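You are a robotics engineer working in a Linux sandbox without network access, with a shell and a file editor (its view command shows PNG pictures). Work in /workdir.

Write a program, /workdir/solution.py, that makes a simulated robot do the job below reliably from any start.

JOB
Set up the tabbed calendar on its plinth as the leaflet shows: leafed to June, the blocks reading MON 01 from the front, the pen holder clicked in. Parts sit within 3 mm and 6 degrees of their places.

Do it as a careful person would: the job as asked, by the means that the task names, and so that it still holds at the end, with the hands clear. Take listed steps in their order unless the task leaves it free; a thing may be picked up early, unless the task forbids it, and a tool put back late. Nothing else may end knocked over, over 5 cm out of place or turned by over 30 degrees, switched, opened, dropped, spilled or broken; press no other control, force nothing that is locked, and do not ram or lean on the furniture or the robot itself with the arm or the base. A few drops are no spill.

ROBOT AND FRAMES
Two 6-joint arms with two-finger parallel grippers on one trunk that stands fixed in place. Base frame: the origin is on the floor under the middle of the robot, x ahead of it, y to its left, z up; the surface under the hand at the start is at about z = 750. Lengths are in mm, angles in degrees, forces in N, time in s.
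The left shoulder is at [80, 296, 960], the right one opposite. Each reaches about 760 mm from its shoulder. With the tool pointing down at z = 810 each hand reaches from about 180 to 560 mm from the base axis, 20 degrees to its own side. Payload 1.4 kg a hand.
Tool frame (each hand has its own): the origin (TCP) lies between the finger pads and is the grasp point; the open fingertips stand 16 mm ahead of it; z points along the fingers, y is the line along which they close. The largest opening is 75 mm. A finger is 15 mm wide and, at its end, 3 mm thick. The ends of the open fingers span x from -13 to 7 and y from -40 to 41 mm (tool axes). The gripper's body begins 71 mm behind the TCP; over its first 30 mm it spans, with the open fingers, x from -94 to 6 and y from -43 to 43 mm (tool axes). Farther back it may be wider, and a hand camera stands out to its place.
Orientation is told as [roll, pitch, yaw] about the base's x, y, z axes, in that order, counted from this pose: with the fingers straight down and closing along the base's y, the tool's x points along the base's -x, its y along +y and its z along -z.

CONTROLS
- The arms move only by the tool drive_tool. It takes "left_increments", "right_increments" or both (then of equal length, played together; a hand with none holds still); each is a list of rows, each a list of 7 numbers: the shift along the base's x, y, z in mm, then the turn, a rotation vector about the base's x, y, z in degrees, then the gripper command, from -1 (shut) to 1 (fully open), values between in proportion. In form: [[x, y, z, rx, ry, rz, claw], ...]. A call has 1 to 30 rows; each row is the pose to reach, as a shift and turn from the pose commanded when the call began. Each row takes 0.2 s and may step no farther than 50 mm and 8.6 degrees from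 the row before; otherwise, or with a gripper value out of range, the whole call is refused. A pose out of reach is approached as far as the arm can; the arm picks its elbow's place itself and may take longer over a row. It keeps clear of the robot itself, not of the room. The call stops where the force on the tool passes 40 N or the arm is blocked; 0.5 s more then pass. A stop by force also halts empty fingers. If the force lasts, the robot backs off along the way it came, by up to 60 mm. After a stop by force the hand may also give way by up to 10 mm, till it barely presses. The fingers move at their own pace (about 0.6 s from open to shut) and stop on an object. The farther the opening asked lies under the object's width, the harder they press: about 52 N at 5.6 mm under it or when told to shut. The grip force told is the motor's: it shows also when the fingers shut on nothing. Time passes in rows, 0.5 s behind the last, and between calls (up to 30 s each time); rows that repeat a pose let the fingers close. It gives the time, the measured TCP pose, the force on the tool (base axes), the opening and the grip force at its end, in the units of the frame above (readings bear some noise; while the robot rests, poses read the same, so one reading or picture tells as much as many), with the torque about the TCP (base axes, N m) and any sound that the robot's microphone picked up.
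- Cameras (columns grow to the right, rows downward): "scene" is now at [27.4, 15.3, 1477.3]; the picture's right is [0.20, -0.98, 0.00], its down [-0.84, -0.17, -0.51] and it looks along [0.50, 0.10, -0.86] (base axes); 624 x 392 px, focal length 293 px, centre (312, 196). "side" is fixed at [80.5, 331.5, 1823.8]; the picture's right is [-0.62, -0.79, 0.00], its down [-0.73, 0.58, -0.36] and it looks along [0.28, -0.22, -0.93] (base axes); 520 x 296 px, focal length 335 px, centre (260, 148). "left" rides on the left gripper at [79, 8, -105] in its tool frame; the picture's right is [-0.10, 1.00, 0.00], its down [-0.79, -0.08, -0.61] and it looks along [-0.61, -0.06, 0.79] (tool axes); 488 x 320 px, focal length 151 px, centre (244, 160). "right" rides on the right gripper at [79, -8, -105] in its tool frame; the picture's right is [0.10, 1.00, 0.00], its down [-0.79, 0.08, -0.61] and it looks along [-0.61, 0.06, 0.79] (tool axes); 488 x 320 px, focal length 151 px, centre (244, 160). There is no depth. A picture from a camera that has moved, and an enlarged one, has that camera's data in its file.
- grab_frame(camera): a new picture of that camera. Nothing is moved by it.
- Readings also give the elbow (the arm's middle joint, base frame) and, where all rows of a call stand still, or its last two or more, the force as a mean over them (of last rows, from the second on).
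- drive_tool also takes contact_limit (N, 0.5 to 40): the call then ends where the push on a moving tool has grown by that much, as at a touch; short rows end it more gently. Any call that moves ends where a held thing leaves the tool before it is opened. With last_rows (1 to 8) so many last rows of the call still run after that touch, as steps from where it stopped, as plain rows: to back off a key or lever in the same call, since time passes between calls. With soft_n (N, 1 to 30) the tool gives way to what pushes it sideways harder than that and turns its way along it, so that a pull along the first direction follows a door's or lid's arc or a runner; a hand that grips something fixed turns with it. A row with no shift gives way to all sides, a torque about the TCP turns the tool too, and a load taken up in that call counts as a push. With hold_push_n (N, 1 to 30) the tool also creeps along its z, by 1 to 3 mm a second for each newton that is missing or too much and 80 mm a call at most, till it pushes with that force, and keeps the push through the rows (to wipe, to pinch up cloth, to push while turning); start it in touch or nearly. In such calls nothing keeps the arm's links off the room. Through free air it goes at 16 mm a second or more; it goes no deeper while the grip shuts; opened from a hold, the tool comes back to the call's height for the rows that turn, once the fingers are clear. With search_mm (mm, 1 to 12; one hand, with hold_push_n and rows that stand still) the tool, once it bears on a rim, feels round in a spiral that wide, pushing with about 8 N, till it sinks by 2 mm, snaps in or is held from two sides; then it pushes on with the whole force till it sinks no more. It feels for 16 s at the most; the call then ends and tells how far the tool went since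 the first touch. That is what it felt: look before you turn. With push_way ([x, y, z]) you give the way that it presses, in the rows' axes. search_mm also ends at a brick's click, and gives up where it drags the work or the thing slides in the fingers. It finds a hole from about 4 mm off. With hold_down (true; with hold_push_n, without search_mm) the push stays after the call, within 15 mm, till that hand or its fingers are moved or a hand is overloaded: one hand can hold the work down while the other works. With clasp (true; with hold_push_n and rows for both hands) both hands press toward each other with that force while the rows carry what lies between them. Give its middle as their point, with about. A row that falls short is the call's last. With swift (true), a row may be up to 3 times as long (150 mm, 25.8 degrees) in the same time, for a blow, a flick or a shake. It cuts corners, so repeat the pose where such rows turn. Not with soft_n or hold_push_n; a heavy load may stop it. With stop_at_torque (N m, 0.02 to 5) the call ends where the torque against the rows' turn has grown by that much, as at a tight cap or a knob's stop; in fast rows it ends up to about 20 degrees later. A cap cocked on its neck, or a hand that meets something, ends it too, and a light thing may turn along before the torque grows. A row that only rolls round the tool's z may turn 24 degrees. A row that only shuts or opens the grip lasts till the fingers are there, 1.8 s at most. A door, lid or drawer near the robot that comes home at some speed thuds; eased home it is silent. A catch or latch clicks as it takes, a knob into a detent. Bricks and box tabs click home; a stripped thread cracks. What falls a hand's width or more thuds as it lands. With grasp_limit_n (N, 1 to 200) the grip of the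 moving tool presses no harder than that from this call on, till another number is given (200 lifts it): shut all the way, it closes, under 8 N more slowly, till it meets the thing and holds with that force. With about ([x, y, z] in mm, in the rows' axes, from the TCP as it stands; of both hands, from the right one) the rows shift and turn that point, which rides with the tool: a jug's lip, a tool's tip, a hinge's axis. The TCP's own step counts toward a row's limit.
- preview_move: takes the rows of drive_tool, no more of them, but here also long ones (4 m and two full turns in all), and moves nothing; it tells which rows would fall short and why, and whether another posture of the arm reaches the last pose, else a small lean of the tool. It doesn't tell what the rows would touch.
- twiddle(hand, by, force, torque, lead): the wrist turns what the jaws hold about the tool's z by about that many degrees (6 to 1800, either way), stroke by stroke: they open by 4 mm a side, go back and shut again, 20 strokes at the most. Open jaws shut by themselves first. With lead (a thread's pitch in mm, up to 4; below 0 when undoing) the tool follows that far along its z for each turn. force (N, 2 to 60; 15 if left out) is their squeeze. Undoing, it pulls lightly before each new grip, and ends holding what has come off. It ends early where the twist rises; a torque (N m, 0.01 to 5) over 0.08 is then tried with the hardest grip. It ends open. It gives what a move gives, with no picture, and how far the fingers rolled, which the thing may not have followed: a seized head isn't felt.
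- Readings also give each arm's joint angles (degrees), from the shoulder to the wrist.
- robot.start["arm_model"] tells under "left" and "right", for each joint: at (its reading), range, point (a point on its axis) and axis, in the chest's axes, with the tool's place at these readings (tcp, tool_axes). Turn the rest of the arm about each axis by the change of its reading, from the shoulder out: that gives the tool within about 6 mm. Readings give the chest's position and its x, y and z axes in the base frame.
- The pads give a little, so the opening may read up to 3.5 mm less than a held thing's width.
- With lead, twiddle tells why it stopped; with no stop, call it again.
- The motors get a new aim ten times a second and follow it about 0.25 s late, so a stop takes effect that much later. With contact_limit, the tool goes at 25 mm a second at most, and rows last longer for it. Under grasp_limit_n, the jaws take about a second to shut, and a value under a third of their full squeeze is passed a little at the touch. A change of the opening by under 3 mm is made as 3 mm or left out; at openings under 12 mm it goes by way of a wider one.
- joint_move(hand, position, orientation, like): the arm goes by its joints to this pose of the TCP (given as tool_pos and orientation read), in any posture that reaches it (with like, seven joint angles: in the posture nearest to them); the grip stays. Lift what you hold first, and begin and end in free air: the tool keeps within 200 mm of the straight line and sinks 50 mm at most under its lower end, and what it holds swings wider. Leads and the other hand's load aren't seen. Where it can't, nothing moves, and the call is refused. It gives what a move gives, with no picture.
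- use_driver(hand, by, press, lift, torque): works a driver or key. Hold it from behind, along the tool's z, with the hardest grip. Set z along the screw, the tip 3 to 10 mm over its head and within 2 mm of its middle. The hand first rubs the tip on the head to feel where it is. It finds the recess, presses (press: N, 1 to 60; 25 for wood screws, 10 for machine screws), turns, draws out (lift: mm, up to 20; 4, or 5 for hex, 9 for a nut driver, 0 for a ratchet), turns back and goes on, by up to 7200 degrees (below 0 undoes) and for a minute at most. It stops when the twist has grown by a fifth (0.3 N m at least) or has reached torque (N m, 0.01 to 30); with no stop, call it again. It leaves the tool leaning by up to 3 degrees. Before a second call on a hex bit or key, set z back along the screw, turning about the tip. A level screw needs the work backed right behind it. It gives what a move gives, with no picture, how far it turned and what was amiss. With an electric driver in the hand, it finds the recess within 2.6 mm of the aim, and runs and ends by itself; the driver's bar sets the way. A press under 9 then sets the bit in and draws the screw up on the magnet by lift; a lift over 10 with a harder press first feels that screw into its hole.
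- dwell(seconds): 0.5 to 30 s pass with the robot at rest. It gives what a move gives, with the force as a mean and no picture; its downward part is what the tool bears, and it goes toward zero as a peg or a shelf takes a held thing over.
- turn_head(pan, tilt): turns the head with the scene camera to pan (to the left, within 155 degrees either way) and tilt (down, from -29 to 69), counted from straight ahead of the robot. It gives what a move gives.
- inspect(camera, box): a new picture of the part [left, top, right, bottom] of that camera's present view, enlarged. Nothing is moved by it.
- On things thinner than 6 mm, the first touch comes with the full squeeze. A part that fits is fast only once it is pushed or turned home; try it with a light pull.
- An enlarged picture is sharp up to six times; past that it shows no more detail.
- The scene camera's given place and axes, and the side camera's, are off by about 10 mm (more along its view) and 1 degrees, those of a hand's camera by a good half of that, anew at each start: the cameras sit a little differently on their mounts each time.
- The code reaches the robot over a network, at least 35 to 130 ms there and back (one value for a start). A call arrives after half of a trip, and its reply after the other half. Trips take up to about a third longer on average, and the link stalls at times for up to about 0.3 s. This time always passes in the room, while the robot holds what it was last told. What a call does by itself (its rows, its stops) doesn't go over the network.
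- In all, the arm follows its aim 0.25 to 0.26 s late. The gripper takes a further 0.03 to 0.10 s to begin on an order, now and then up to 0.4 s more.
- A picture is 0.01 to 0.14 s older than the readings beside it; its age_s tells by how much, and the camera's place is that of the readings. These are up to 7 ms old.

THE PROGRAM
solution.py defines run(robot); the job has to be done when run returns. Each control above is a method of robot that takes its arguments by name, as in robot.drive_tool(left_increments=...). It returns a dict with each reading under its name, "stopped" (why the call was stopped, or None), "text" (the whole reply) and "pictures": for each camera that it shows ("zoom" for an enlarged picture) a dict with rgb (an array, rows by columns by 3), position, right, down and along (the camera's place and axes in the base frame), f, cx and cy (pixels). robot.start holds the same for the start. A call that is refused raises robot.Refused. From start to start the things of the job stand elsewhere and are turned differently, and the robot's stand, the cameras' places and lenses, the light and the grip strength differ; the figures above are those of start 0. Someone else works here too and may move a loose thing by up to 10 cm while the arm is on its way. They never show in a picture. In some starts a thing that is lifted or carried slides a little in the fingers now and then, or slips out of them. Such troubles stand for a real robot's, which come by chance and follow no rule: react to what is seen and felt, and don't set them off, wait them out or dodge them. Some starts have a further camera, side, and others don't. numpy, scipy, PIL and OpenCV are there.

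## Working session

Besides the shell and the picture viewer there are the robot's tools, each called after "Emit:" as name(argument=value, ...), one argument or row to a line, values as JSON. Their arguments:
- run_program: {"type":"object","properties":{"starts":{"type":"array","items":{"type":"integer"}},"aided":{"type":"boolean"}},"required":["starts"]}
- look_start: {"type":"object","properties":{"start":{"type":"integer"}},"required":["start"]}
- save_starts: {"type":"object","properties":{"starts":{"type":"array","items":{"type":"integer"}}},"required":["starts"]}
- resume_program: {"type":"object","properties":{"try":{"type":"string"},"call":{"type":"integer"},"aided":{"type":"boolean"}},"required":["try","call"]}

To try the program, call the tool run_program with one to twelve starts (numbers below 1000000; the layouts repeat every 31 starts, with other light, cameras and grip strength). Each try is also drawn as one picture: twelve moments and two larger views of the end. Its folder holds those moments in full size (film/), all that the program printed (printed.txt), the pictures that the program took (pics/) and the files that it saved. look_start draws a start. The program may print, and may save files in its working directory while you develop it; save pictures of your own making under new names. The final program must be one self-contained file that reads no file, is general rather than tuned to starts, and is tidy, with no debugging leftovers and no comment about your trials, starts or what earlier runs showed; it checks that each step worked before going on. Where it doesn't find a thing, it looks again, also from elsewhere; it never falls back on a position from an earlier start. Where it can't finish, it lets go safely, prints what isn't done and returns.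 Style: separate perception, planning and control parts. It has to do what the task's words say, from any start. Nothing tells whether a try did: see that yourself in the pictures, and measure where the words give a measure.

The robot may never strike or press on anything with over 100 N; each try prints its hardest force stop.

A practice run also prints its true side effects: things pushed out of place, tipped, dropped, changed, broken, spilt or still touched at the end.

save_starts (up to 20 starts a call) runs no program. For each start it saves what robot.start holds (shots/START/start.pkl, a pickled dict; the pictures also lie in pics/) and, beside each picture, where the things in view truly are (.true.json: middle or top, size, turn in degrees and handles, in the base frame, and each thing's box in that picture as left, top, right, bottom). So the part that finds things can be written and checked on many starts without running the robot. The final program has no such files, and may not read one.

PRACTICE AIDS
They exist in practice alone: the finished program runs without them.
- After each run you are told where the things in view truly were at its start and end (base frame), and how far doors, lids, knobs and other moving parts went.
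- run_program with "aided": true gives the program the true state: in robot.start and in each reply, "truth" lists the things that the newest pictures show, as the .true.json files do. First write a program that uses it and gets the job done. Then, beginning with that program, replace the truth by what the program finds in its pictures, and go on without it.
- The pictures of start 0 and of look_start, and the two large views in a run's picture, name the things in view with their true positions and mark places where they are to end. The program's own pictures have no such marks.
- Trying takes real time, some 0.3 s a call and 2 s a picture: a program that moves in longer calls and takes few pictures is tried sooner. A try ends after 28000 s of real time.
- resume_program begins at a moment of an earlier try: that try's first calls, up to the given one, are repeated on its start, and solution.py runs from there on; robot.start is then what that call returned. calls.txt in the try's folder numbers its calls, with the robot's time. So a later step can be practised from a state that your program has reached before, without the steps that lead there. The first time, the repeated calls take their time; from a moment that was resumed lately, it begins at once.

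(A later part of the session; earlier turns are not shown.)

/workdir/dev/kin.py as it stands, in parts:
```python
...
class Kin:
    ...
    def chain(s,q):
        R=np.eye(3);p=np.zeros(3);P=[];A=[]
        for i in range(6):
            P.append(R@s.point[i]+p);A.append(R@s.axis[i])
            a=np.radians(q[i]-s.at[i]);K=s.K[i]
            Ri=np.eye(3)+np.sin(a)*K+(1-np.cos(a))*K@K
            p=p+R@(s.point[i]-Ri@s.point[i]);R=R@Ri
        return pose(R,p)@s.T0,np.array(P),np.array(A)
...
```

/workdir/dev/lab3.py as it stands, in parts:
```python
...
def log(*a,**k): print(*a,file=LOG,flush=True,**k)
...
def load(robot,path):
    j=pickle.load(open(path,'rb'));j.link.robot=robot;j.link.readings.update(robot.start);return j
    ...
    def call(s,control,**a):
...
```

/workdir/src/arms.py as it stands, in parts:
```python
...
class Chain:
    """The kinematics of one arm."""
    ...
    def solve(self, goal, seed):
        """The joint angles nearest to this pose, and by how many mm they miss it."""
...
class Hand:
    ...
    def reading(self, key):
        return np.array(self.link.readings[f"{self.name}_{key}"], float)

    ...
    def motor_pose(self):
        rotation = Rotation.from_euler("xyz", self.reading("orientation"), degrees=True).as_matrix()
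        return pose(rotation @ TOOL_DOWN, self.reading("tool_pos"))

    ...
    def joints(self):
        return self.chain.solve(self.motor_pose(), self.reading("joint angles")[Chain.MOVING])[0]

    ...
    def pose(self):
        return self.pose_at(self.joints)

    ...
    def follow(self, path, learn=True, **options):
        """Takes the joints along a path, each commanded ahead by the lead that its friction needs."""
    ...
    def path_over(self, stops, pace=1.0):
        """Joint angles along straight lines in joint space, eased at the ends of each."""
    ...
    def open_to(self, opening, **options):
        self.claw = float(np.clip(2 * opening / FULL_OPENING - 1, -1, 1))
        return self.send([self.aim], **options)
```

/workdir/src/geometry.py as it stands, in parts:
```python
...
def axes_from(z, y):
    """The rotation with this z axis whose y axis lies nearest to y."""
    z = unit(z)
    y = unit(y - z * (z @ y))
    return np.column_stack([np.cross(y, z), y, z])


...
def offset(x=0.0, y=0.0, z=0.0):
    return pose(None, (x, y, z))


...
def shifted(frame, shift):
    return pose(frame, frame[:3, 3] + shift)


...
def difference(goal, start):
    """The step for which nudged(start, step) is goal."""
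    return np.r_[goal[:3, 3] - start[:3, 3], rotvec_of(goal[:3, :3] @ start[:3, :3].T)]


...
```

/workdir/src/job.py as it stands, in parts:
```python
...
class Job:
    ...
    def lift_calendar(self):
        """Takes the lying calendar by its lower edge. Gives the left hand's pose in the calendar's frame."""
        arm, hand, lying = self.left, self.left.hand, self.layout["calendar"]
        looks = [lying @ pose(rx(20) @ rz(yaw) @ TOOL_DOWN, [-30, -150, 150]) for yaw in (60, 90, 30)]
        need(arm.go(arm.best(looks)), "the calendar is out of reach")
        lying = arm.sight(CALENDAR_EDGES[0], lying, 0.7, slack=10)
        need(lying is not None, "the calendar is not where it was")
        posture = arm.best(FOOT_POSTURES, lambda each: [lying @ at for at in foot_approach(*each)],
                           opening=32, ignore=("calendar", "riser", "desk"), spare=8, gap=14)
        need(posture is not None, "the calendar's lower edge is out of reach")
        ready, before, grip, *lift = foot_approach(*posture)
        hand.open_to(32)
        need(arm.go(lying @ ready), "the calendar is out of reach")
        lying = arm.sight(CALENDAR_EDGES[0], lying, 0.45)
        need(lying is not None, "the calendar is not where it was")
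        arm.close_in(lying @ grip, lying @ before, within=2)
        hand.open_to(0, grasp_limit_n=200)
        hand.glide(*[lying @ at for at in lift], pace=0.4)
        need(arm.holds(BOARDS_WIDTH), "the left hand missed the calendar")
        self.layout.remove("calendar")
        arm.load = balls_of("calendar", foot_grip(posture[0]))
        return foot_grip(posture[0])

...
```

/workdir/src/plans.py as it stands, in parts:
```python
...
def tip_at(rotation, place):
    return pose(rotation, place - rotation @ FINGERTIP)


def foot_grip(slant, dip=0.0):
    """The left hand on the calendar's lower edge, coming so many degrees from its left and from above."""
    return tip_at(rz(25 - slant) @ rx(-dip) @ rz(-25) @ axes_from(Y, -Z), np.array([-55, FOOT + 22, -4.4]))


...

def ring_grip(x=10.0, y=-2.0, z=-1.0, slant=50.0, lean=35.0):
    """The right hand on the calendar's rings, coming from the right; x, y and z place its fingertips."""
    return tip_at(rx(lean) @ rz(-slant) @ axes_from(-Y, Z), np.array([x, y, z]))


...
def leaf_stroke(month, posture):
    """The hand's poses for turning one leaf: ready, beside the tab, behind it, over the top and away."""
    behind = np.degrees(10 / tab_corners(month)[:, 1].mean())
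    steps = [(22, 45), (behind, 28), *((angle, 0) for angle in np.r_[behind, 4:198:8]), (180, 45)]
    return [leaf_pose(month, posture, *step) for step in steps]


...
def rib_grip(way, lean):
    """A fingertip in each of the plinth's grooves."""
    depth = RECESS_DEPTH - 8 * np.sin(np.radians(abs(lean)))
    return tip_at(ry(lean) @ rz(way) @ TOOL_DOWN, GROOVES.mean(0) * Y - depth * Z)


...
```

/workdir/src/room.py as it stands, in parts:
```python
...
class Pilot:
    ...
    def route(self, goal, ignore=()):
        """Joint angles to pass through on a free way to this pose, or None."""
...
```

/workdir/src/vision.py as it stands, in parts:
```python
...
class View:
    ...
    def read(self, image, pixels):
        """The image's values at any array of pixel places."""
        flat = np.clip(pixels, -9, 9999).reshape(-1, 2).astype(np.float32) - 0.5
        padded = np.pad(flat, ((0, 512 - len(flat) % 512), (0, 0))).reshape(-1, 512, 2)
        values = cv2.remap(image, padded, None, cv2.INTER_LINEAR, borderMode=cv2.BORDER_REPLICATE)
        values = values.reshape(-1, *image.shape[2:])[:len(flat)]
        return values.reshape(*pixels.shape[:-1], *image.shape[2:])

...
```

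```bash
cd /workdir && python3 - <<'E'
p='src/plans.py';s=open(p).read()
a=s.index('def foot_grip');b=s.index('def ring_grip')
s=s[:a]+'''FOOT_OPENING = 50.0
FOOT_POSTURES = [(slant, dip) for dip in (30, 35) for slant in (32, 40, 24)]


def foot_grip(slant, dip=0.0):
    """The left hand on the calendar's lower edge, coming so many degrees from its left and from above."""
    return tip_at(rz(25 - slant) @ rx(-dip) @ rz(-25) @ axes_from(Y, -Z), np.array([-80, FOOT + 19, -4.4]))


def foot_approach(slant, dip):
    """From the front, till the lower finger is under the edge that overhangs the riser; then up."""
    under = shifted(foot_grip(slant, dip), [0, -6, -23.5]) @ offset(y=-FOOT_OPENING / 2)
    return [shifted(under, way * rz(-slant) @ Y + up * Z) for way, up in ((-50, 60), (-36, 0), (0, 0), (15, 60), (15, 145))]


'''+s[b:]
open(p,'w').write(s)
p='src/job.py';s=open(p).read()
s=s.replace("opening=32,","opening=FOOT_OPENING,").replace("hand.open_to(32)","hand.open_to(FOOT_OPENING)")
open(p,'w').write(s)
E
cat > /tmp/t9.py <<'E'
import numpy as np,sys
np.set_printoptions(precision=2,suppress=True,linewidth=200)
for r in sys.argv[1:]:
    D=np.loadtxt(f'/workdir/runs/{r}/joints.txt');q0,q,a,b=[D[:,5+6*k:11+6*k] for k in range(4)]
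    for side in (1,0):
        for name,sel in (('long',D[:,2]>2),('short',D[:,2]==1)):
            out=[]
            for j in range(6):
                mv=np.where(D[:,2]==1,(q-q0)[:,j],(a-b)[:,j]);m=(D[:,1]==side)&sel&(D[:,3]==1);e=(a-q)[:,j];t=0.1 if name=='short' else 0.25
                up,dn=e[m&(mv>t)],e[m&(mv<-t)]
                out.append(f"{np.median(up) if len(up) else np.nan:5.2f}~{up.std() if len(up) else 0:.2f}/{np.median(dn) if len(dn) else np.nan:5.2f}~{dn.std() if len(dn) else 0:.2f}")
            print(r,side,f'{name:5s}',' | '.join(out))
E
./py /tmp/t9.py 030_start12 030_start3; grep -n "^\(39\|40\|41\|42\|43\|44\|45\|46\|47\|48\) " runs/030_start12/joints.txt | awk '{print $1,$3,"| J2",$7,$13,$19,"L",$31,$37,"| J3",$8,$14,$20,"L",$32,$38,"| J4",$9,$15,$21,"L",$33,$39}'
```

```text
030_start12 1 long   0.17~0.23/-0.34~0.22 |  0.46~0.38/-0.76~0.59 |  0.56~0.47/-0.60~0.77 |  0.52~0.34/-0.31~0.73 |  0.52~0.16/-0.68~0.12 |  0.28~0.24/-0.51~0.35
030_start12 1 short  0.09~0.14/ 0.09~0.06 | -0.61~0.81/-0.48~0.63 |  0.40~0.73/-1.22~0.90 |  1.92~1.23/ 0.03~0.78 |  0.39~0.24/ 0.12~0.40 | -0.07~0.33/-0.55~0.21
030_start12 0 long   0.17~0.19/-0.29~0.18 |  1.20~1.41/-1.02~0.86 |  0.39~0.95/-1.66~1.59 |  0.54~0.49/ 0.37~1.12 |  0.35~0.02/-0.43~0.14 |  0.50~0.23/-0.52~0.28
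030_start12 0 short  0.05~0.12/-0.32~0.07 | -0.55~0.00/ 0.22~1.03 | -0.52~0.80/-1.84~1.10 |  1.01~0.98/ 0.60~0.52 |  0.54~0.73/-0.19~1.07 |  0.29~0.21/-0.40~0.11
030_start3 1 long   0.35~0.15/-0.42~0.18 |  0.81~0.27/-0.56~0.55 |  0.17~0.27/-0.90~0.64 |  0.29~0.48/-0.44~0.33 |  0.50~0.39/-0.52~0.84 |  0.53~0.22/-0.60~0.18
030_start3 1 short  0.51~0.15/ 0.01~0.27 |  0.40~0.00/ 0.93~0.00 |   nan~0.00/-0.13~0.41 | -0.43~0.33/-0.28~0.16 |  0.35~0.00/-1.57~5.34 |  0.53~0.38/ 0.04~0.35
030_start3 0 long   0.26~0.16/-0.37~0.16 |  0.74~0.60/-0.91~0.51 |  0.74~0.29/-0.64~1.01 |  0.31~0.59/-1.08~0.62 |  0.34~0.22/-0.60~0.22 |  0.40~0.22/-0.41~0.15
030_start3 0 short  0.14~0.22/-0.31~0.23 | -0.05~0.11/-1.95~0.56 | -0.11~0.59/-0.62~0.71 | -1.39~0.82/-1.32~0.83 | -0.61~0.53/-1.06~0.51 |  0.25~0.30/-0.40~0.12
16:40 20 | J2 4.529 67.881 71.534 L -0.595 1.149 | J3 91.389 27.796 21.995 L -1.056 0.455 | J4 81.618 82.134 84.535 L -0.399 0.373
17:42 3 | J2 67.881 71.236 72.818 L 1.709 3.559 | J3 27.796 35.211 33.046 L -5.749 -4.133 | J4 82.134 71.946 72.554 L 1.206 2.083
18:43 1 | J2 71.236 70.186 69.26 L -0.023 1.722 | J3 35.211 34.583 34.824 L -4.029 -2.307 | J4 71.946 72.368 72.125 L 0.747 1.73
19:44 1 | J2 70.186 69.61 70.303 L -0.793 1.057 | J3 34.583 37.613 35.665 L -1.718 0.108 | J4 72.368 71.614 72.783 L -0.11 0.978
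20:45 1 | J2 69.61 69.337 69.736 L -0.793 1.057 | J3 37.613 36.521 33.098 L -3.564 -1.843 | J4 71.614 70.967 72.04 L -0.11 0.978
21:46 1 | J2 69.337 69.229 69.453 L -0.793 1.057 | J3 36.521 35.484 35.244 L -3.493 -1.817 | J4 70.967 72.38 72.405 L -0.11 0.978
22:47 2 | J2 69.229 69.501 70.695 L -0.793 1.057 | J3 35.484 38.581 38.299 L -2.186 -0.405 | J4 72.38 69.058 68.644 L -0.803 0.179
23:48 1 | J2 69.501 69.344 69.684 L -0.764 1.135 | J3 38.581 39.276 38.757 L -2.164 -0.343 | J4 69.058 68.744 68.952 L -0.542 0.335
```

```bash
cd /workdir && grep saved runs/030_start12/log.txt | head -1; cat > solution.py <<'E'
import sys; sys.path.insert(0,'/workdir/dev')
from lab3 import *
def run(robot):
    j=load(robot,'/workdir/runs/030_start12/calibrated.pkl');a=j.right;h=a.hand;np.set_printoptions(precision=2)
    P=j.layout['plinth'];g=shifted(P@rib_grip(0,0),65*Z);C=pose(rz(-90),[409,0,773])@STANDING
    def watch(tag):
        aim=h.chain.solve(h.aim,h.joints)[0];log(tag,'q',h.joints.round(),'raw-my',h.reading('joint angles')[Chain.MOVING]-h.joints)
        for k in range(3):
            log('   ',j.link.readings['clock'],aim-h.joints,difference(h.aim,h.motor_pose())[:3].round(1));j.link.call('dwell',seconds=0.5)
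    for k,goal in enumerate((g,shifted(g,[0,-30,0]),shifted(g,[0,0,-40]),a.rest,shifted(C@leaf_stroke(0,(35,29))[0],60*Z),a.rest)):
        h.leads=np.array([-h.DEAD_BAND,h.DEAD_BAND])
        stops=a.route(goal);h.follow(h.path_over(stops),learn=False);watch(k)
    r=j.link.call('grab_frame',camera='right');log(list(r))
    r=j.link.call('inspect',camera='right',box=[0,0,200,200]);log(list(r),{k:v for k,v in r['pictures']['zoom'].items() if k!='rgb'})
E
./py dev/mock.py 12 2>&1 | tail -3
```

```text
saved calibrated clock 54.0 call 37
    for end in stops:
               ^^^^^
TypeError: 'NoneType' object is not iterable
```

Emit:
resume_program(
  try="030_start12",
  call=38,
)

```text
start 12: the program ran to its end; ended at 100 s after 28 calls; force stops 0; side effects: none; picture: runs/031_start12/film.png
truly, at the start (base frame, mm): calendar plinth middle [409.0, 61.0, 764.0], turned 80.0 degrees; date cube middle [542.0, -315.0, 769.0], turned 128.0 degrees; tabbed calendar middle [377.0, 339.0, 794.0], turned -91.0 degrees; weekday block middle [306.0, -270.0, 770.0], turned -83.0 degrees; date cube middle [252.0, -299.0, 770.0], turned -155.0 degrees; desk pen middle [475.0, -292.0, 827.0], turned -90.0 degrees; pen holder middle [476.0, -234.0, 807.0], turned -91.0 degrees; desk pad middle [379.0, 39.0, 752.0], turned -91.0 degrees; tabbed january leaf middle [386.0, 337.0, 798.0], turned to -0.0 degrees (shut 0.0, open 329.0); tabbed march leaf middle [386.0, 337.0, 798.0], turned to -0.0 degrees (shut 0.0, open 329.0); tabbed may leaf middle [386.0, 337.0, 797.0], turned to -0.0 degrees (shut 0.0, open 329.0); back board middle [366.0, 339.0, 792.0], turned to -0.0 degrees (shut 0.0, open 28.0); tabbed july leaf middle [387.0, 337.0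, 797.0], turned to -0.0 degrees (shut 0.0, open 329.0); tabbed september leaf middle [387.0, 337.0, 796.0], turned to -0.0 degrees (shut 0.0, open 329.0); tabbed november leaf middle [387.0, 337.0, 796.0], turned to -0.0 degrees (shut 0.0, open 329.0); drilled block middle [476.0, -262.0, 772.0], turned -91.0 degrees
truly, at the end (base frame, mm): calendar plinth middle [409.0, 61.0, 764.0], turned 80.0 degrees; date cube middle [542.0, -315.0, 769.0], turned 128.0 degrees; tabbed calendar middle [377.0, 339.0, 794.0], turned -91.0 degrees; weekday block middle [306.0, -270.0, 770.0], turned -83.0 degrees; date cube middle [252.0, -299.0, 770.0], turned -155.0 degrees; desk pen middle [475.0, -292.0, 827.0], turned -90.0 degrees; pen holder middle [476.0, -234.0, 807.0], turned -91.0 degrees; back board middle [366.0, 339.0, 792.0], turned to -0.0 degrees (shut 0.0, open 28.0); tabbed february leaf middle [386.0, 341.0, 798.0], turned to -0.0 degrees (shut 0.0, open 329.0); tabbed april leaf middle [386.0, 341.0, 798.0], turned to -0.0 degrees (shut 0.0, open 329.0); tabbed june leaf middle [386.0, 341.0, 797.0], turned to -0.0 degrees (shut 0.0, open 329.0); tabbed august leaf middle [387.0, 341.0, 797.0], turned to -0.0 degrees (shut 0.0, open 329.0); tabbed january leaf middle [386.0, 337.0, 798.0], turned to -0.0 degrees (shut 0.0, open 329.0); tabbed october leaf middle [387.0, 341.0, 796.0], turned to -0.0 degrees (shut 0.0, open 329.0); tabbed march leaf middle [386.0, 337.0, 798.0], turned to -0.0 degrees (shut 0.0, open 329.0); tabbed december leaf middle [387.0, 341.0, 796.0], turned to -0.0 degrees (shut 0.0, open 329.0)
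truly, parts that move: tabbed january leaf turns from 0 (shut) to 329 (open) degrees: -0 at the start, -0 to -0 on the way, -0 at the end; tabbed march leaf turns from 0 (shut) to 329 (open) degrees: -0 at the start, -0 to -0 on the way, -0 at the end; tabbed may leaf turns from 0 (shut) to 329 (open) degrees: -0 at the start, -0 to -0 on the way, -0 at the end; back board turns from 0 (shut) to 28 (open) degrees: -0 at the start, -0 to -0 on the way, -0 at the end; tabbed july leaf turns from 0 (shut) to 329 (open) degrees: -0 at the start, -0 to -0 on the way, -0 at the end; tabbed september leaf turns from 0 (shut) to 329 (open) degrees: -0 at the start, -0 to -0 on the way, -0 at the end; tabbed november leaf turns from 0 (shut) to 329 (open) degrees: -0 at the start, -0 to -0 on the way, -0 at the end; tabbed february leaf turns from 0 (shut) to 329 (open) degrees: -0 at the start, -0 to -0 on the way, -0 at the end
```

```bash
cd /workdir && cut -c1-250 runs/031_start12/log.txt
```

```text
0 q [ 52.  68.  29.  82.  90. -27.] raw-my [ 0.05 -0.19  0.32 -0.18  0.09  0.05]
    66.0 [ 0.58  3.05 -6.64  3.02  0.33  0.55] [-0.3  6.6  2.2]
    67.1 [ 0.42  3.06 -6.85  3.04  0.24  0.39] [1.  6.4 2.9]
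    68.2 [ 0.42  3.06 -6.85  3.04  0.24  0.39] [1.  6.4 2.9]
1 q [ 50.  56.  51.  71.  91. -29.] raw-my [-0.04 -0.15  0.36 -0.18 -0.02 -0.04]
    70.2 [-0.18 -0.18 -1.15  0.51  0.08 -0.36] [3.6 1.3 6.1]
    71.3 [-0.1   0.06 -1.74  0.82  0.16 -0.38] [3.9 2.3 6.8]
    72.4 [-0.1   0.06 -1.74  0.82  0.16 -0.38] [3.9 2.3 6.8]
2 q [ 52.  67.  38.  72.  90. -27.] raw-my [-0.01 -0.04  0.1   0.02 -0.   -0.02]
    74.6 [ 0.13  1.39 -2.06  1.2  -0.56  0.28] [-2.2  1.9 -2.9]
    75.7 [ 0.13  1.39 -2.04  1.18 -0.56  0.28] [-2.2  1.9 -3. ]
    76.8 [ 0.13  1.39 -2.04  1.18 -0.56  0.28] [-2.2  1.9 -3. ]
3 q [-40.   4.  92.  81.  90. -39.] raw-my [ 0.02  0.04  0.04 -0.02  0.08  0.01]
    83.3 [-0.2  -0.6   0.74 -0.02 -0.29 -0.28] [-2.5  1.8 -0.5]
    84.3 [-0.25 -0.6   0.7   0.   -0.44 -0.33] [-2.4  1.9 -0.4]
    85.4 [-0.25 -0.6   0.7   0.   -0.44 -0.33] [-2.4  1.9 -0.4]
4 q [ -2.   8. 152. -29.  41.  56.] raw-my [ 0.01 -0.07  0.02  0.19  0.01 -0.07]
    89.9 [ 1.01  0.41  0.15 -1.05 -0.28  1.21] [-2.   6.   0.6]
    91.0 [ 0.99  0.39 -0.01 -0.81 -0.16  1.19] [-1.3  5.7  0.7]
    92.1 [ 0.99  0.39 -0.01 -0.81 -0.16  1.19] [-1.3  5.7  0.7]
5 q [-39.   4.  93.  81.  90. -39.] raw-my [-0.05  0.06 -0.04 -0.02  0.07 -0.07]
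    96.6 [-0.77 -0.18 -0.94  0.28  0.47 -1.16] [-1.9 -5.7  4.9]
    97.7 [-0.77 -0.18 -0.94  0.28  0.47 -1.16] [-1.9 -5.7  4.9]
    98.7 [-0.77 -0.18 -0.94  0.28  0.47 -1.16] [-1.9 -5.7  4.9]
['stopped', 'text', 'taken', 'pictures']
['stopped', 'text', '1.60 times; it has an f, cx and cy of its own', 'pictures'] {'position': array([ 165.2, -492.6, 1117.4]), 'right': array([-0.08,  1.  , -0.03]), 'down': array([0.77, 0.08, 0.63]), 'along': array([ 0.63,  0.03, -0.77]), 'f': 241.0
```

```bash
cd /workdir && ls && wc -l src/*.py dev/*.py && cat src/geometry.py src/vision.py
```

```text
dbg
dev
mont.py
pics
py
runs
shots
show
solution.py
src
start0
  265 src/arms.py
   83 src/cell.py
   70 src/eyes.py
  115 src/geometry.py
  170 src/job.py
  125 src/parts.py
  140 src/plans.py
  179 src/room.py
  271 src/vision.py
   77 dev/base.py
   27 dev/grips.py
   53 dev/kin.py
   48 dev/lab.py
   56 dev/lab2.py
   92 dev/lab3.py
   21 dev/mdl0.py
   37 dev/mock.py
   15 dev/off.py
   40 dev/offroom.py
   56 dev/util.py
 1940 total
# ======================================================================
# Geometry: poses are 4 x 4 matrices, lengths are mm, angles are degrees
# ======================================================================
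import itertools

import cv2
import numpy as np
from scipy.spatial.distance import cdist
from scipy.spatial.transform import Rotation

X, Y, Z = np.eye(3)
TOOL_DOWN = np.diag([-1.0, 1.0, -1.0])


def unit(v):
    v = np.asarray(v, float)
    return v / np.maximum(np.linalg.norm(v, axis=-1, keepdims=True), 1e-12)


def length(v):
    return float(np.linalg.norm(v))


def wrap(angle, period=360.0):
    return (angle + period / 2) % period - period / 2


def turn(rotvec):
    return Rotation.from_rotvec(np.radians(rotvec)).as_matrix()


def rx(angle):
    return turn(angle * X)


def ry(angle):
    return turn(angle * Y)


def rz(angle):
    return turn(angle * Z)


def rotvec_of(rotation):
    return np.degrees(Rotation.from_matrix(rotation[:3, :3]).as_rotvec())


def angle_between(a, b):
    return float(np.degrees(np.arccos(np.clip(unit(a) @ unit(b), -1, 1))))


def nearest_rotation(matrix):
    u, _, v = np.linalg.svd(matrix)
    return u @ v


def axes_from(z, y):
    """The rotation with this z axis whose y axis lies nearest to y."""
    z = unit(z)
    y = unit(y - z * (z @ y))
    return np.column_stack([np.cross(y, z), y, z])


def pose(rotation=None, position=(0, 0, 0)):
    result = np.eye(4)
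    if rotation is not None:
        result[:3, :3] = rotation[:3, :3]
    result[:3, 3] = position
    return result


def offset(x=0.0, y=0.0, z=0.0):
    return pose(None, (x, y, z))


def inverse(frame):
    return pose(frame[:3, :3].T, -frame[:3, :3].T @ frame[:3, 3])


def place_of(frame):
    return frame[:3, 3].copy()


def yaw_of(frame):
    return float(np.degrees(np.arctan2(frame[1, 0], frame[0, 0])))


def tilt_of(frame):
    return angle_between(frame[:3, 2], Z)


def transform(frame, points):
    return np.asarray(points, float) @ frame[:3, :3].T + frame[:3, 3]


def shifted(frame, shift):
    return pose(frame, frame[:3, 3] + shift)


def turned_about(frame, rotation, centre):
    return pose(rotation @ frame[:3, :3], centre + rotation @ (frame[:3, 3] - centre))


def nudged(frame, step):
    """The frame after a shift and a turn about its own origin, both in the outer axes."""
    return pose(turn(step[3:6]) @ frame[:3, :3], frame[:3, 3] + step[:3])


def difference(goal, start):
    """The step for which nudged(start, step) is goal."""
    return np.r_[goal[:3, 3] - start[:3, 3], rotvec_of(goal[:3, :3] @ start[:3, :3].T)]


def box_corners(low, high):
    return np.array(list(itertools.product(*zip(low, high))), float)
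from geometry import *
# ======================================================================
# Perception, general part: pictures, and fitting edge models to them
# ======================================================================
PLAIN = np.zeros(3)
LIGHTER = np.ones(3) / np.sqrt(3)
DARKER = -LIGHTER


class View:
    """A picture together with the camera that took it."""

    def __init__(self, picture, camera):
        self.rgb = np.asarray(picture["rgb"], np.float32)[..., :3]
        self.size = np.array(self.rgb.shape[1::-1])
        self.focal = picture["f"]
        self.centre = np.array([picture["cx"], picture["cy"]])
        self.camera = camera
        self.smooth = cv2.GaussianBlur(self.rgb, (0, 0), 0.7)
        self.free = np.ones(self.rgb.shape[:2], np.uint8)

    @property
    def eye(self):
        return self.camera[:3, 3]

    def project(self, points):
        local = (np.asarray(points, float) - self.eye) @ self.camera[:3, :3]
        return local[..., :2] / np.maximum(local[..., 2:], 1.0) * self.focal + self.centre

    def rays(self, pixels):
        flat = (np.asarray(pixels, float) - self.centre) / self.focal
        return np.concatenate([flat, np.ones_like(flat[..., :1])], -1) @ self.camera[:3, :3].T

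    def on_level(self, pixels, height):
        rays = self.rays(pixels)
        return self.eye + rays * (height - self.eye[2]) / np.minimum(rays[..., 2:], -1e-3)

    def scale_at(self, point):
        """Pixels per mm at this point."""
        return self.focal / max((point - self.eye) @ self.camera[:3, 2], 20.0)

    def read(self, image, pixels):
        """The image's values at any array of pixel places."""
        flat = np.clip(pixels, -9, 9999).reshape(-1, 2).astype(np.float32) - 0.5
        padded = np.pad(flat, ((0, 512 - len(flat) % 512), (0, 0))).reshape(-1, 512, 2)
        values = cv2.remap(image, padded, None, cv2.INTER_LINEAR, borderMode=cv2.BORDER_REPLICATE)
        values = values.reshape(-1, *image.shape[2:])[:len(flat)]
        return values.reshape(*pixels.shape[:-1], *image.shape[2:])

    def colours(self, points):
        return self.read(self.smooth, self.project(points))

    def shows(self, pixels, border=2):
        inside = ((pixels > border) & (pixels < self.size - border)).all(-1)
        return inside & (self.read(self.free, pixels) > 0)

    def hide(self, points, margin=3):
        """Marks the outline of a convex body as blocking the view."""
        hull = cv2.convexHull(np.clip(self.project(points), -9999, 9999).astype(np.int32))
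        cv2.fillConvexPoly(self.free, hull, 0)
        cv2.polylines(self.free, [hull], True, 0, 2 * int(margin) + 1)


class Edges:
    """The edges of a part, in its own frame, cut into short straight pieces.

    A piece shows while the camera lies ahead of both of its two facings. It is looked for as
    a rise of its tint (a colour mix) in the direction of its side, or as any change of colour
    if its tint is PLAIN.
    """

    def __init__(self, piece=10.0):
        self.piece = piece
        self.table = np.zeros((0, 6, 3))

    @property
    def ends(self):
        return self.table[:, :2]

    def line(self, a, b, facings, side, tint, trim=0.8):
        a, b = np.array(a, float), np.array(b, float)
        along = unit(b - a)
        count = max(1, round(length(b - a) / self.piece + 0.01))
        knots = np.linspace(a + trim * along, b - trim * along, count + 1)
        rest = np.tile(np.array([*unit(facings), side, tint], float), (count, 1, 1))
        self.table = np.r_[self.table, np.concatenate([knots[:-1, None], knots[1:, None], rest], 1)]
        return self

    def rim(self, points, normal, inward, tint, trim=0.8):
        """The border of a flat face with this normal."""
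            self.line(a, b, (normal, normal), inward, tint, trim)
        return self

    def box(self, low, high, tint, crease=PLAIN):
        """A box, whose outline has this tint; crease is that of a side as against the top."""
        bounds = np.array([low, high], float)
        for axis in range(3):
            i, j = sorted({0, 1, 2} - {axis})
            for side_i, side_j in itertools.product((0, 1), repeat=2):
                ends = bounds.copy()
                ends[:, i], ends[:, j] = bounds[side_i, i], bounds[side_j, j]
                first, second = np.eye(3)[[i, j]] * [[2 * side_i - 1], [2 * side_j - 1]]
                self.line(*ends, (first, -second), -second, tint)
                self.line(*ends, (-first, second), -first, tint)
                self.line(*ends, (first, second), -second, crease if j == 2 else PLAIN)
        return self

    def ring(self, centre, radius, tint, count=16):
        angles = np.linspace(0, 2 * np.pi, count + 1)
        spokes = np.c_[np.cos(angles), np.sin(angles), 0 * angles]
        points = centre + spokes * radius * 2 / (1 + np.cos(np.pi / count))
            self.line(a, b, (Z, Z), unit(centre - (a + b) / 2), tint, trim=0)
        return self

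    def add(self, other, frame):
        table = other.table.copy()
        table[:, :5] = table[:, :5] @ frame[:3, :3].T
        table[:, :2] += frame[:3, 3]
        self.table = np.r_[self.table, table]
        return self

    def seen_from(self, eye):
        """The ends, sides and tints of the pieces that show from this place."""
        facing = (self.table[:, 2:4] * unit(eye - self.ends.mean(1))[:, None]).sum(-1)
        shown = self.table[facing.min(1) > 0.02]
        return shown[:, :2], shown[:, 4], shown[:, 5]


def edge_pieces(view, model, frame):
    """Where the model's visible pieces lie: ends in space and in the picture, normals, tints."""
    ends, sides, tints = model.seen_from(transform(inverse(frame), view.eye))
    ends, sides = transform(frame, ends), sides @ frame[:3, :3].T
    pixels = view.project(ends)
    along = pixels[:, 1] - pixels[:, 0]
    normals = unit(along[:, ::-1] * [1, -1])
    toward = view.project(ends.mean(1) + sides) - view.project(ends.mean(1))
    normals *= np.where((normals * toward).sum(-1) < 0, -1, 1)[:, None]
    keep = view.shows(pixels).all(1) & (np.linalg.norm(along, axis=-1) > 1.5)
    return ends[keep], pixels[keep], normals[keep], tints[keep]


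def edge_strength(rise, level, tints):
    """How much like the wanted edge each colour step is, for its brightness."""
    tinted = np.abs(tints).sum(-1) > 0
    strength = np.where(tinted, np.maximum((rise * tints).sum(-1), 0), np.linalg.norm(rise, axis=-1))
    return strength, strength / (level + 25)


def find_edges(view, model, frame, reach):
    """For each visible piece, the edge found within reach (mm) to its sides.

    Gives the pieces' middles, the pixels found, the edges' normals and their clearness (0 to 1).
    """
    ends, pixels, normals, tints = edge_pieces(view, model, frame)
    middles = ends.mean(1)
    if not len(ends):
        return middles, pixels[:, 0], normals, np.zeros(0)
    depth = np.maximum((middles - view.eye) @ view.camera[:3, 2], 20)
    span = np.clip(reach * view.focal / depth, 2.0, 70.0)
    steps = np.arange(-int(span.max()) - 3, int(span.max()) + 3.1, 0.5)
    share = np.linspace(0.08, 0.92, 6)[None, :, None]
    base = pixels[:, :1] * (1 - share) + pixels[:, 1:] * share
    probes = base[:, :, None] + steps[:, None] * normals[:, None, None]
    profile = view.read(view.smooth, probes).mean(1)
    rise = profile[:, 4:] - profile[:, :-4]
    steps = steps[2:-2]
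    strength, contrast = edge_strength(rise, profile[:, 2:-2].mean(-1), tints[:, None])
    peaks = np.zeros_like(strength, bool)
    peaks[:, 1:-1] = (strength[:, 1:-1] >= strength[:, :-2]) & (strength[:, 1:-1] > strength[:, 2:])
    peaks &= (np.abs(steps) <= span[:, None]) & view.shows(probes[:, 2, 2:-2])
    clear = contrast / (contrast + 0.15) * peaks
    best = np.clip((clear * np.exp(-0.7 * (steps / span[:, None]) ** 2)).argmax(1), 1, len(steps) - 2)
    rows = np.arange(len(best))
    before, at, after = (strength[rows, best + k] for k in (-1, 0, 1))
    fraction = np.clip(0.5 * (after - before) / np.maximum(2 * at - before - after, 1e-6), -0.5, 0.5)
    found = view.project(middles) + (steps[best] + 0.5 * fraction)[:, None] * normals
    return middles, found, normals, np.clip((clear[rows, best] - 0.15) / 0.4, 0, 1)


class Fit:
    """A fitted pose, the share and the number of pieces that lie on edges, and its spread."""

    def __init__(self, frame, support, count, spread):
        self.frame, self.support, self.count, self.spread = frame, support, count, spread


def fit_edges(views, model, guess, doubt, reaches=(4, 2.5, 1.5, 1), start=None):
    """Moves a model from its guessed pose onto the edges in the views.

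    doubt tells how far the guess may be off: three shifts and three turns, in the outer axes.
    """
    prior = np.diag(1 / np.square(np.asarray(doubt, float)))
    frame = guess if start is None else start
    normal, support, count = prior, 0.0, 0
    for reach in reaches:
        found = [find_edges(view, model, frame, reach) for view in views]
        local = [transform(inverse(frame), each[0]) for each in found]
        for _ in range(4):
            normal, pull, near = prior.copy(), prior @ difference(guess, frame), []
            for view, points, (_, pixels, normals, clear) in zip(views, local, found):
                points = transform(frame, points)
                depth = np.maximum((points - view.eye) @ view.camera[:3, 2], 20)
                at = view.project(points)
                lean = -((at - view.centre) * normals).sum(-1, keepdims=True) / view.focal
                slope = np.c_[normals, lean] @ view.camera[:3, :3].T * (view.focal / depth)[:, None]
                slope = np.c_[slope, np.radians(np.cross(points - frame[:3, 3], slope))]
                miss = ((pixels - at) * normals).sum(-1)
                noise = np.hypot(0.5, 0.15 * view.focal / depth)
                width = np.maximum(noise, 0.3 * reach * view.focal / depth)
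                weight = clear / (1 + (miss / width) ** 2) ** 2 / noise ** 2
                normal += slope.T @ (slope * weight[:, None])
                pull += slope.T @ (miss * weight)
                near.append((np.abs(miss) < 1.6 * noise) * np.minimum(2 * clear, 1))
            frame = nudged(frame, np.linalg.solve(normal, pull))
        near = np.concatenate(near)
        support, count = (float(near.mean()) if len(near) else 0.0), int(near.sum())
    return Fit(frame, support, count, np.sqrt(np.diag(np.linalg.inv(normal))))


def rank_poses(view, model, frames, blur):
    """A score for each of many similar poses: how well the model's edges lie on edges there."""
    frames = np.asarray(frames)
    ends, sides, tints = model.seen_from(transform(inverse(frames[0]), view.eye))
    if not len(ends):
        return np.zeros(len(frames))
    sigma = float(np.clip(blur * view.scale_at(transform(frames[0], ends.mean((0, 1)))), 0.7, 25))
    image = cv2.GaussianBlur(view.rgb, (0, 0), sigma)
    middles = ends.mean(1)
    points = np.concatenate([middles, middles + unit(ends[:, 1] - ends[:, 0]), middles + sides])
    pixels = view.project(points @ frames[:, :3, :3].transpose(0, 2, 1) + frames[:, None, :3, 3])
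    centres, ahead, aside = np.split(pixels, 3, axis=1)
    normals = unit((ahead - centres)[..., ::-1] * [1, -1])
    normals *= np.sign((normals * (aside - centres)).sum(-1, keepdims=True))
    inner, outer = (view.read(image, centres + side * 1.3 * sigma * normals) for side in (1, -1))
    _, contrast = edge_strength(inner - outer, (inner + outer).mean(-1) / 2, tints)
    return np.where(view.shows(centres), contrast / (contrast + 0.2), 0.15).mean(1)


def search_pose(view, model, guess, doubt, size, seed):
    """Narrows a cloud of poses round the guess down on those that suit the picture best."""
    chance = np.random.default_rng(seed)
    doubt = np.asarray(doubt, float)
    mean, spread = np.zeros(6), np.eye(6)
    lever = np.repeat([1.0, np.radians(size)], 3) * doubt
    for _ in range(8):
        draws = chance.multivariate_normal(mean, spread, 300)
        draws[0] = mean
        frames = np.tile(guess, (len(draws), 1, 1))
        frames[:, :3, :3] = turn(draws[:, 3:] * doubt[3:]) @ guess[:3, :3]
        frames[:, :3, 3] += draws[:, :3] * doubt[:3]
        across = np.linalg.eigvalsh(spread * np.outer(lever, lever))[-2]
        blur = np.clip(0.4 * np.sqrt(across), 0.02 * size, 0.08 * size + 1)
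        scores = rank_poses(view, model, frames, blur) - 0.001 * (draws ** 2).sum(1)
        best = draws[np.argsort(-scores)[:20]]
        mean, spread = best[:10].mean(0), 0.85 * np.cov(best.T) + 0.15 * spread
    return nudged(guess, mean * doubt)


def locate(view, model, guess, doubt, enough=0.7):
    """The model's pose in one picture; searches widely if the nearest fit is not good enough."""
    size = length(model.ends.std((0, 1)))
    best = fit_edges([view], model, guess, doubt)
    for seed in range(4):
        if best.support >= enough + 0.1 * (seed == 0):
            break
        start = search_pose(view, model, guess, doubt, size, seed)
        fit = fit_edges([view], model, guess, doubt, start=start)
        best = max(best, fit, key=lambda each: each.count * each.support)
    return best
```

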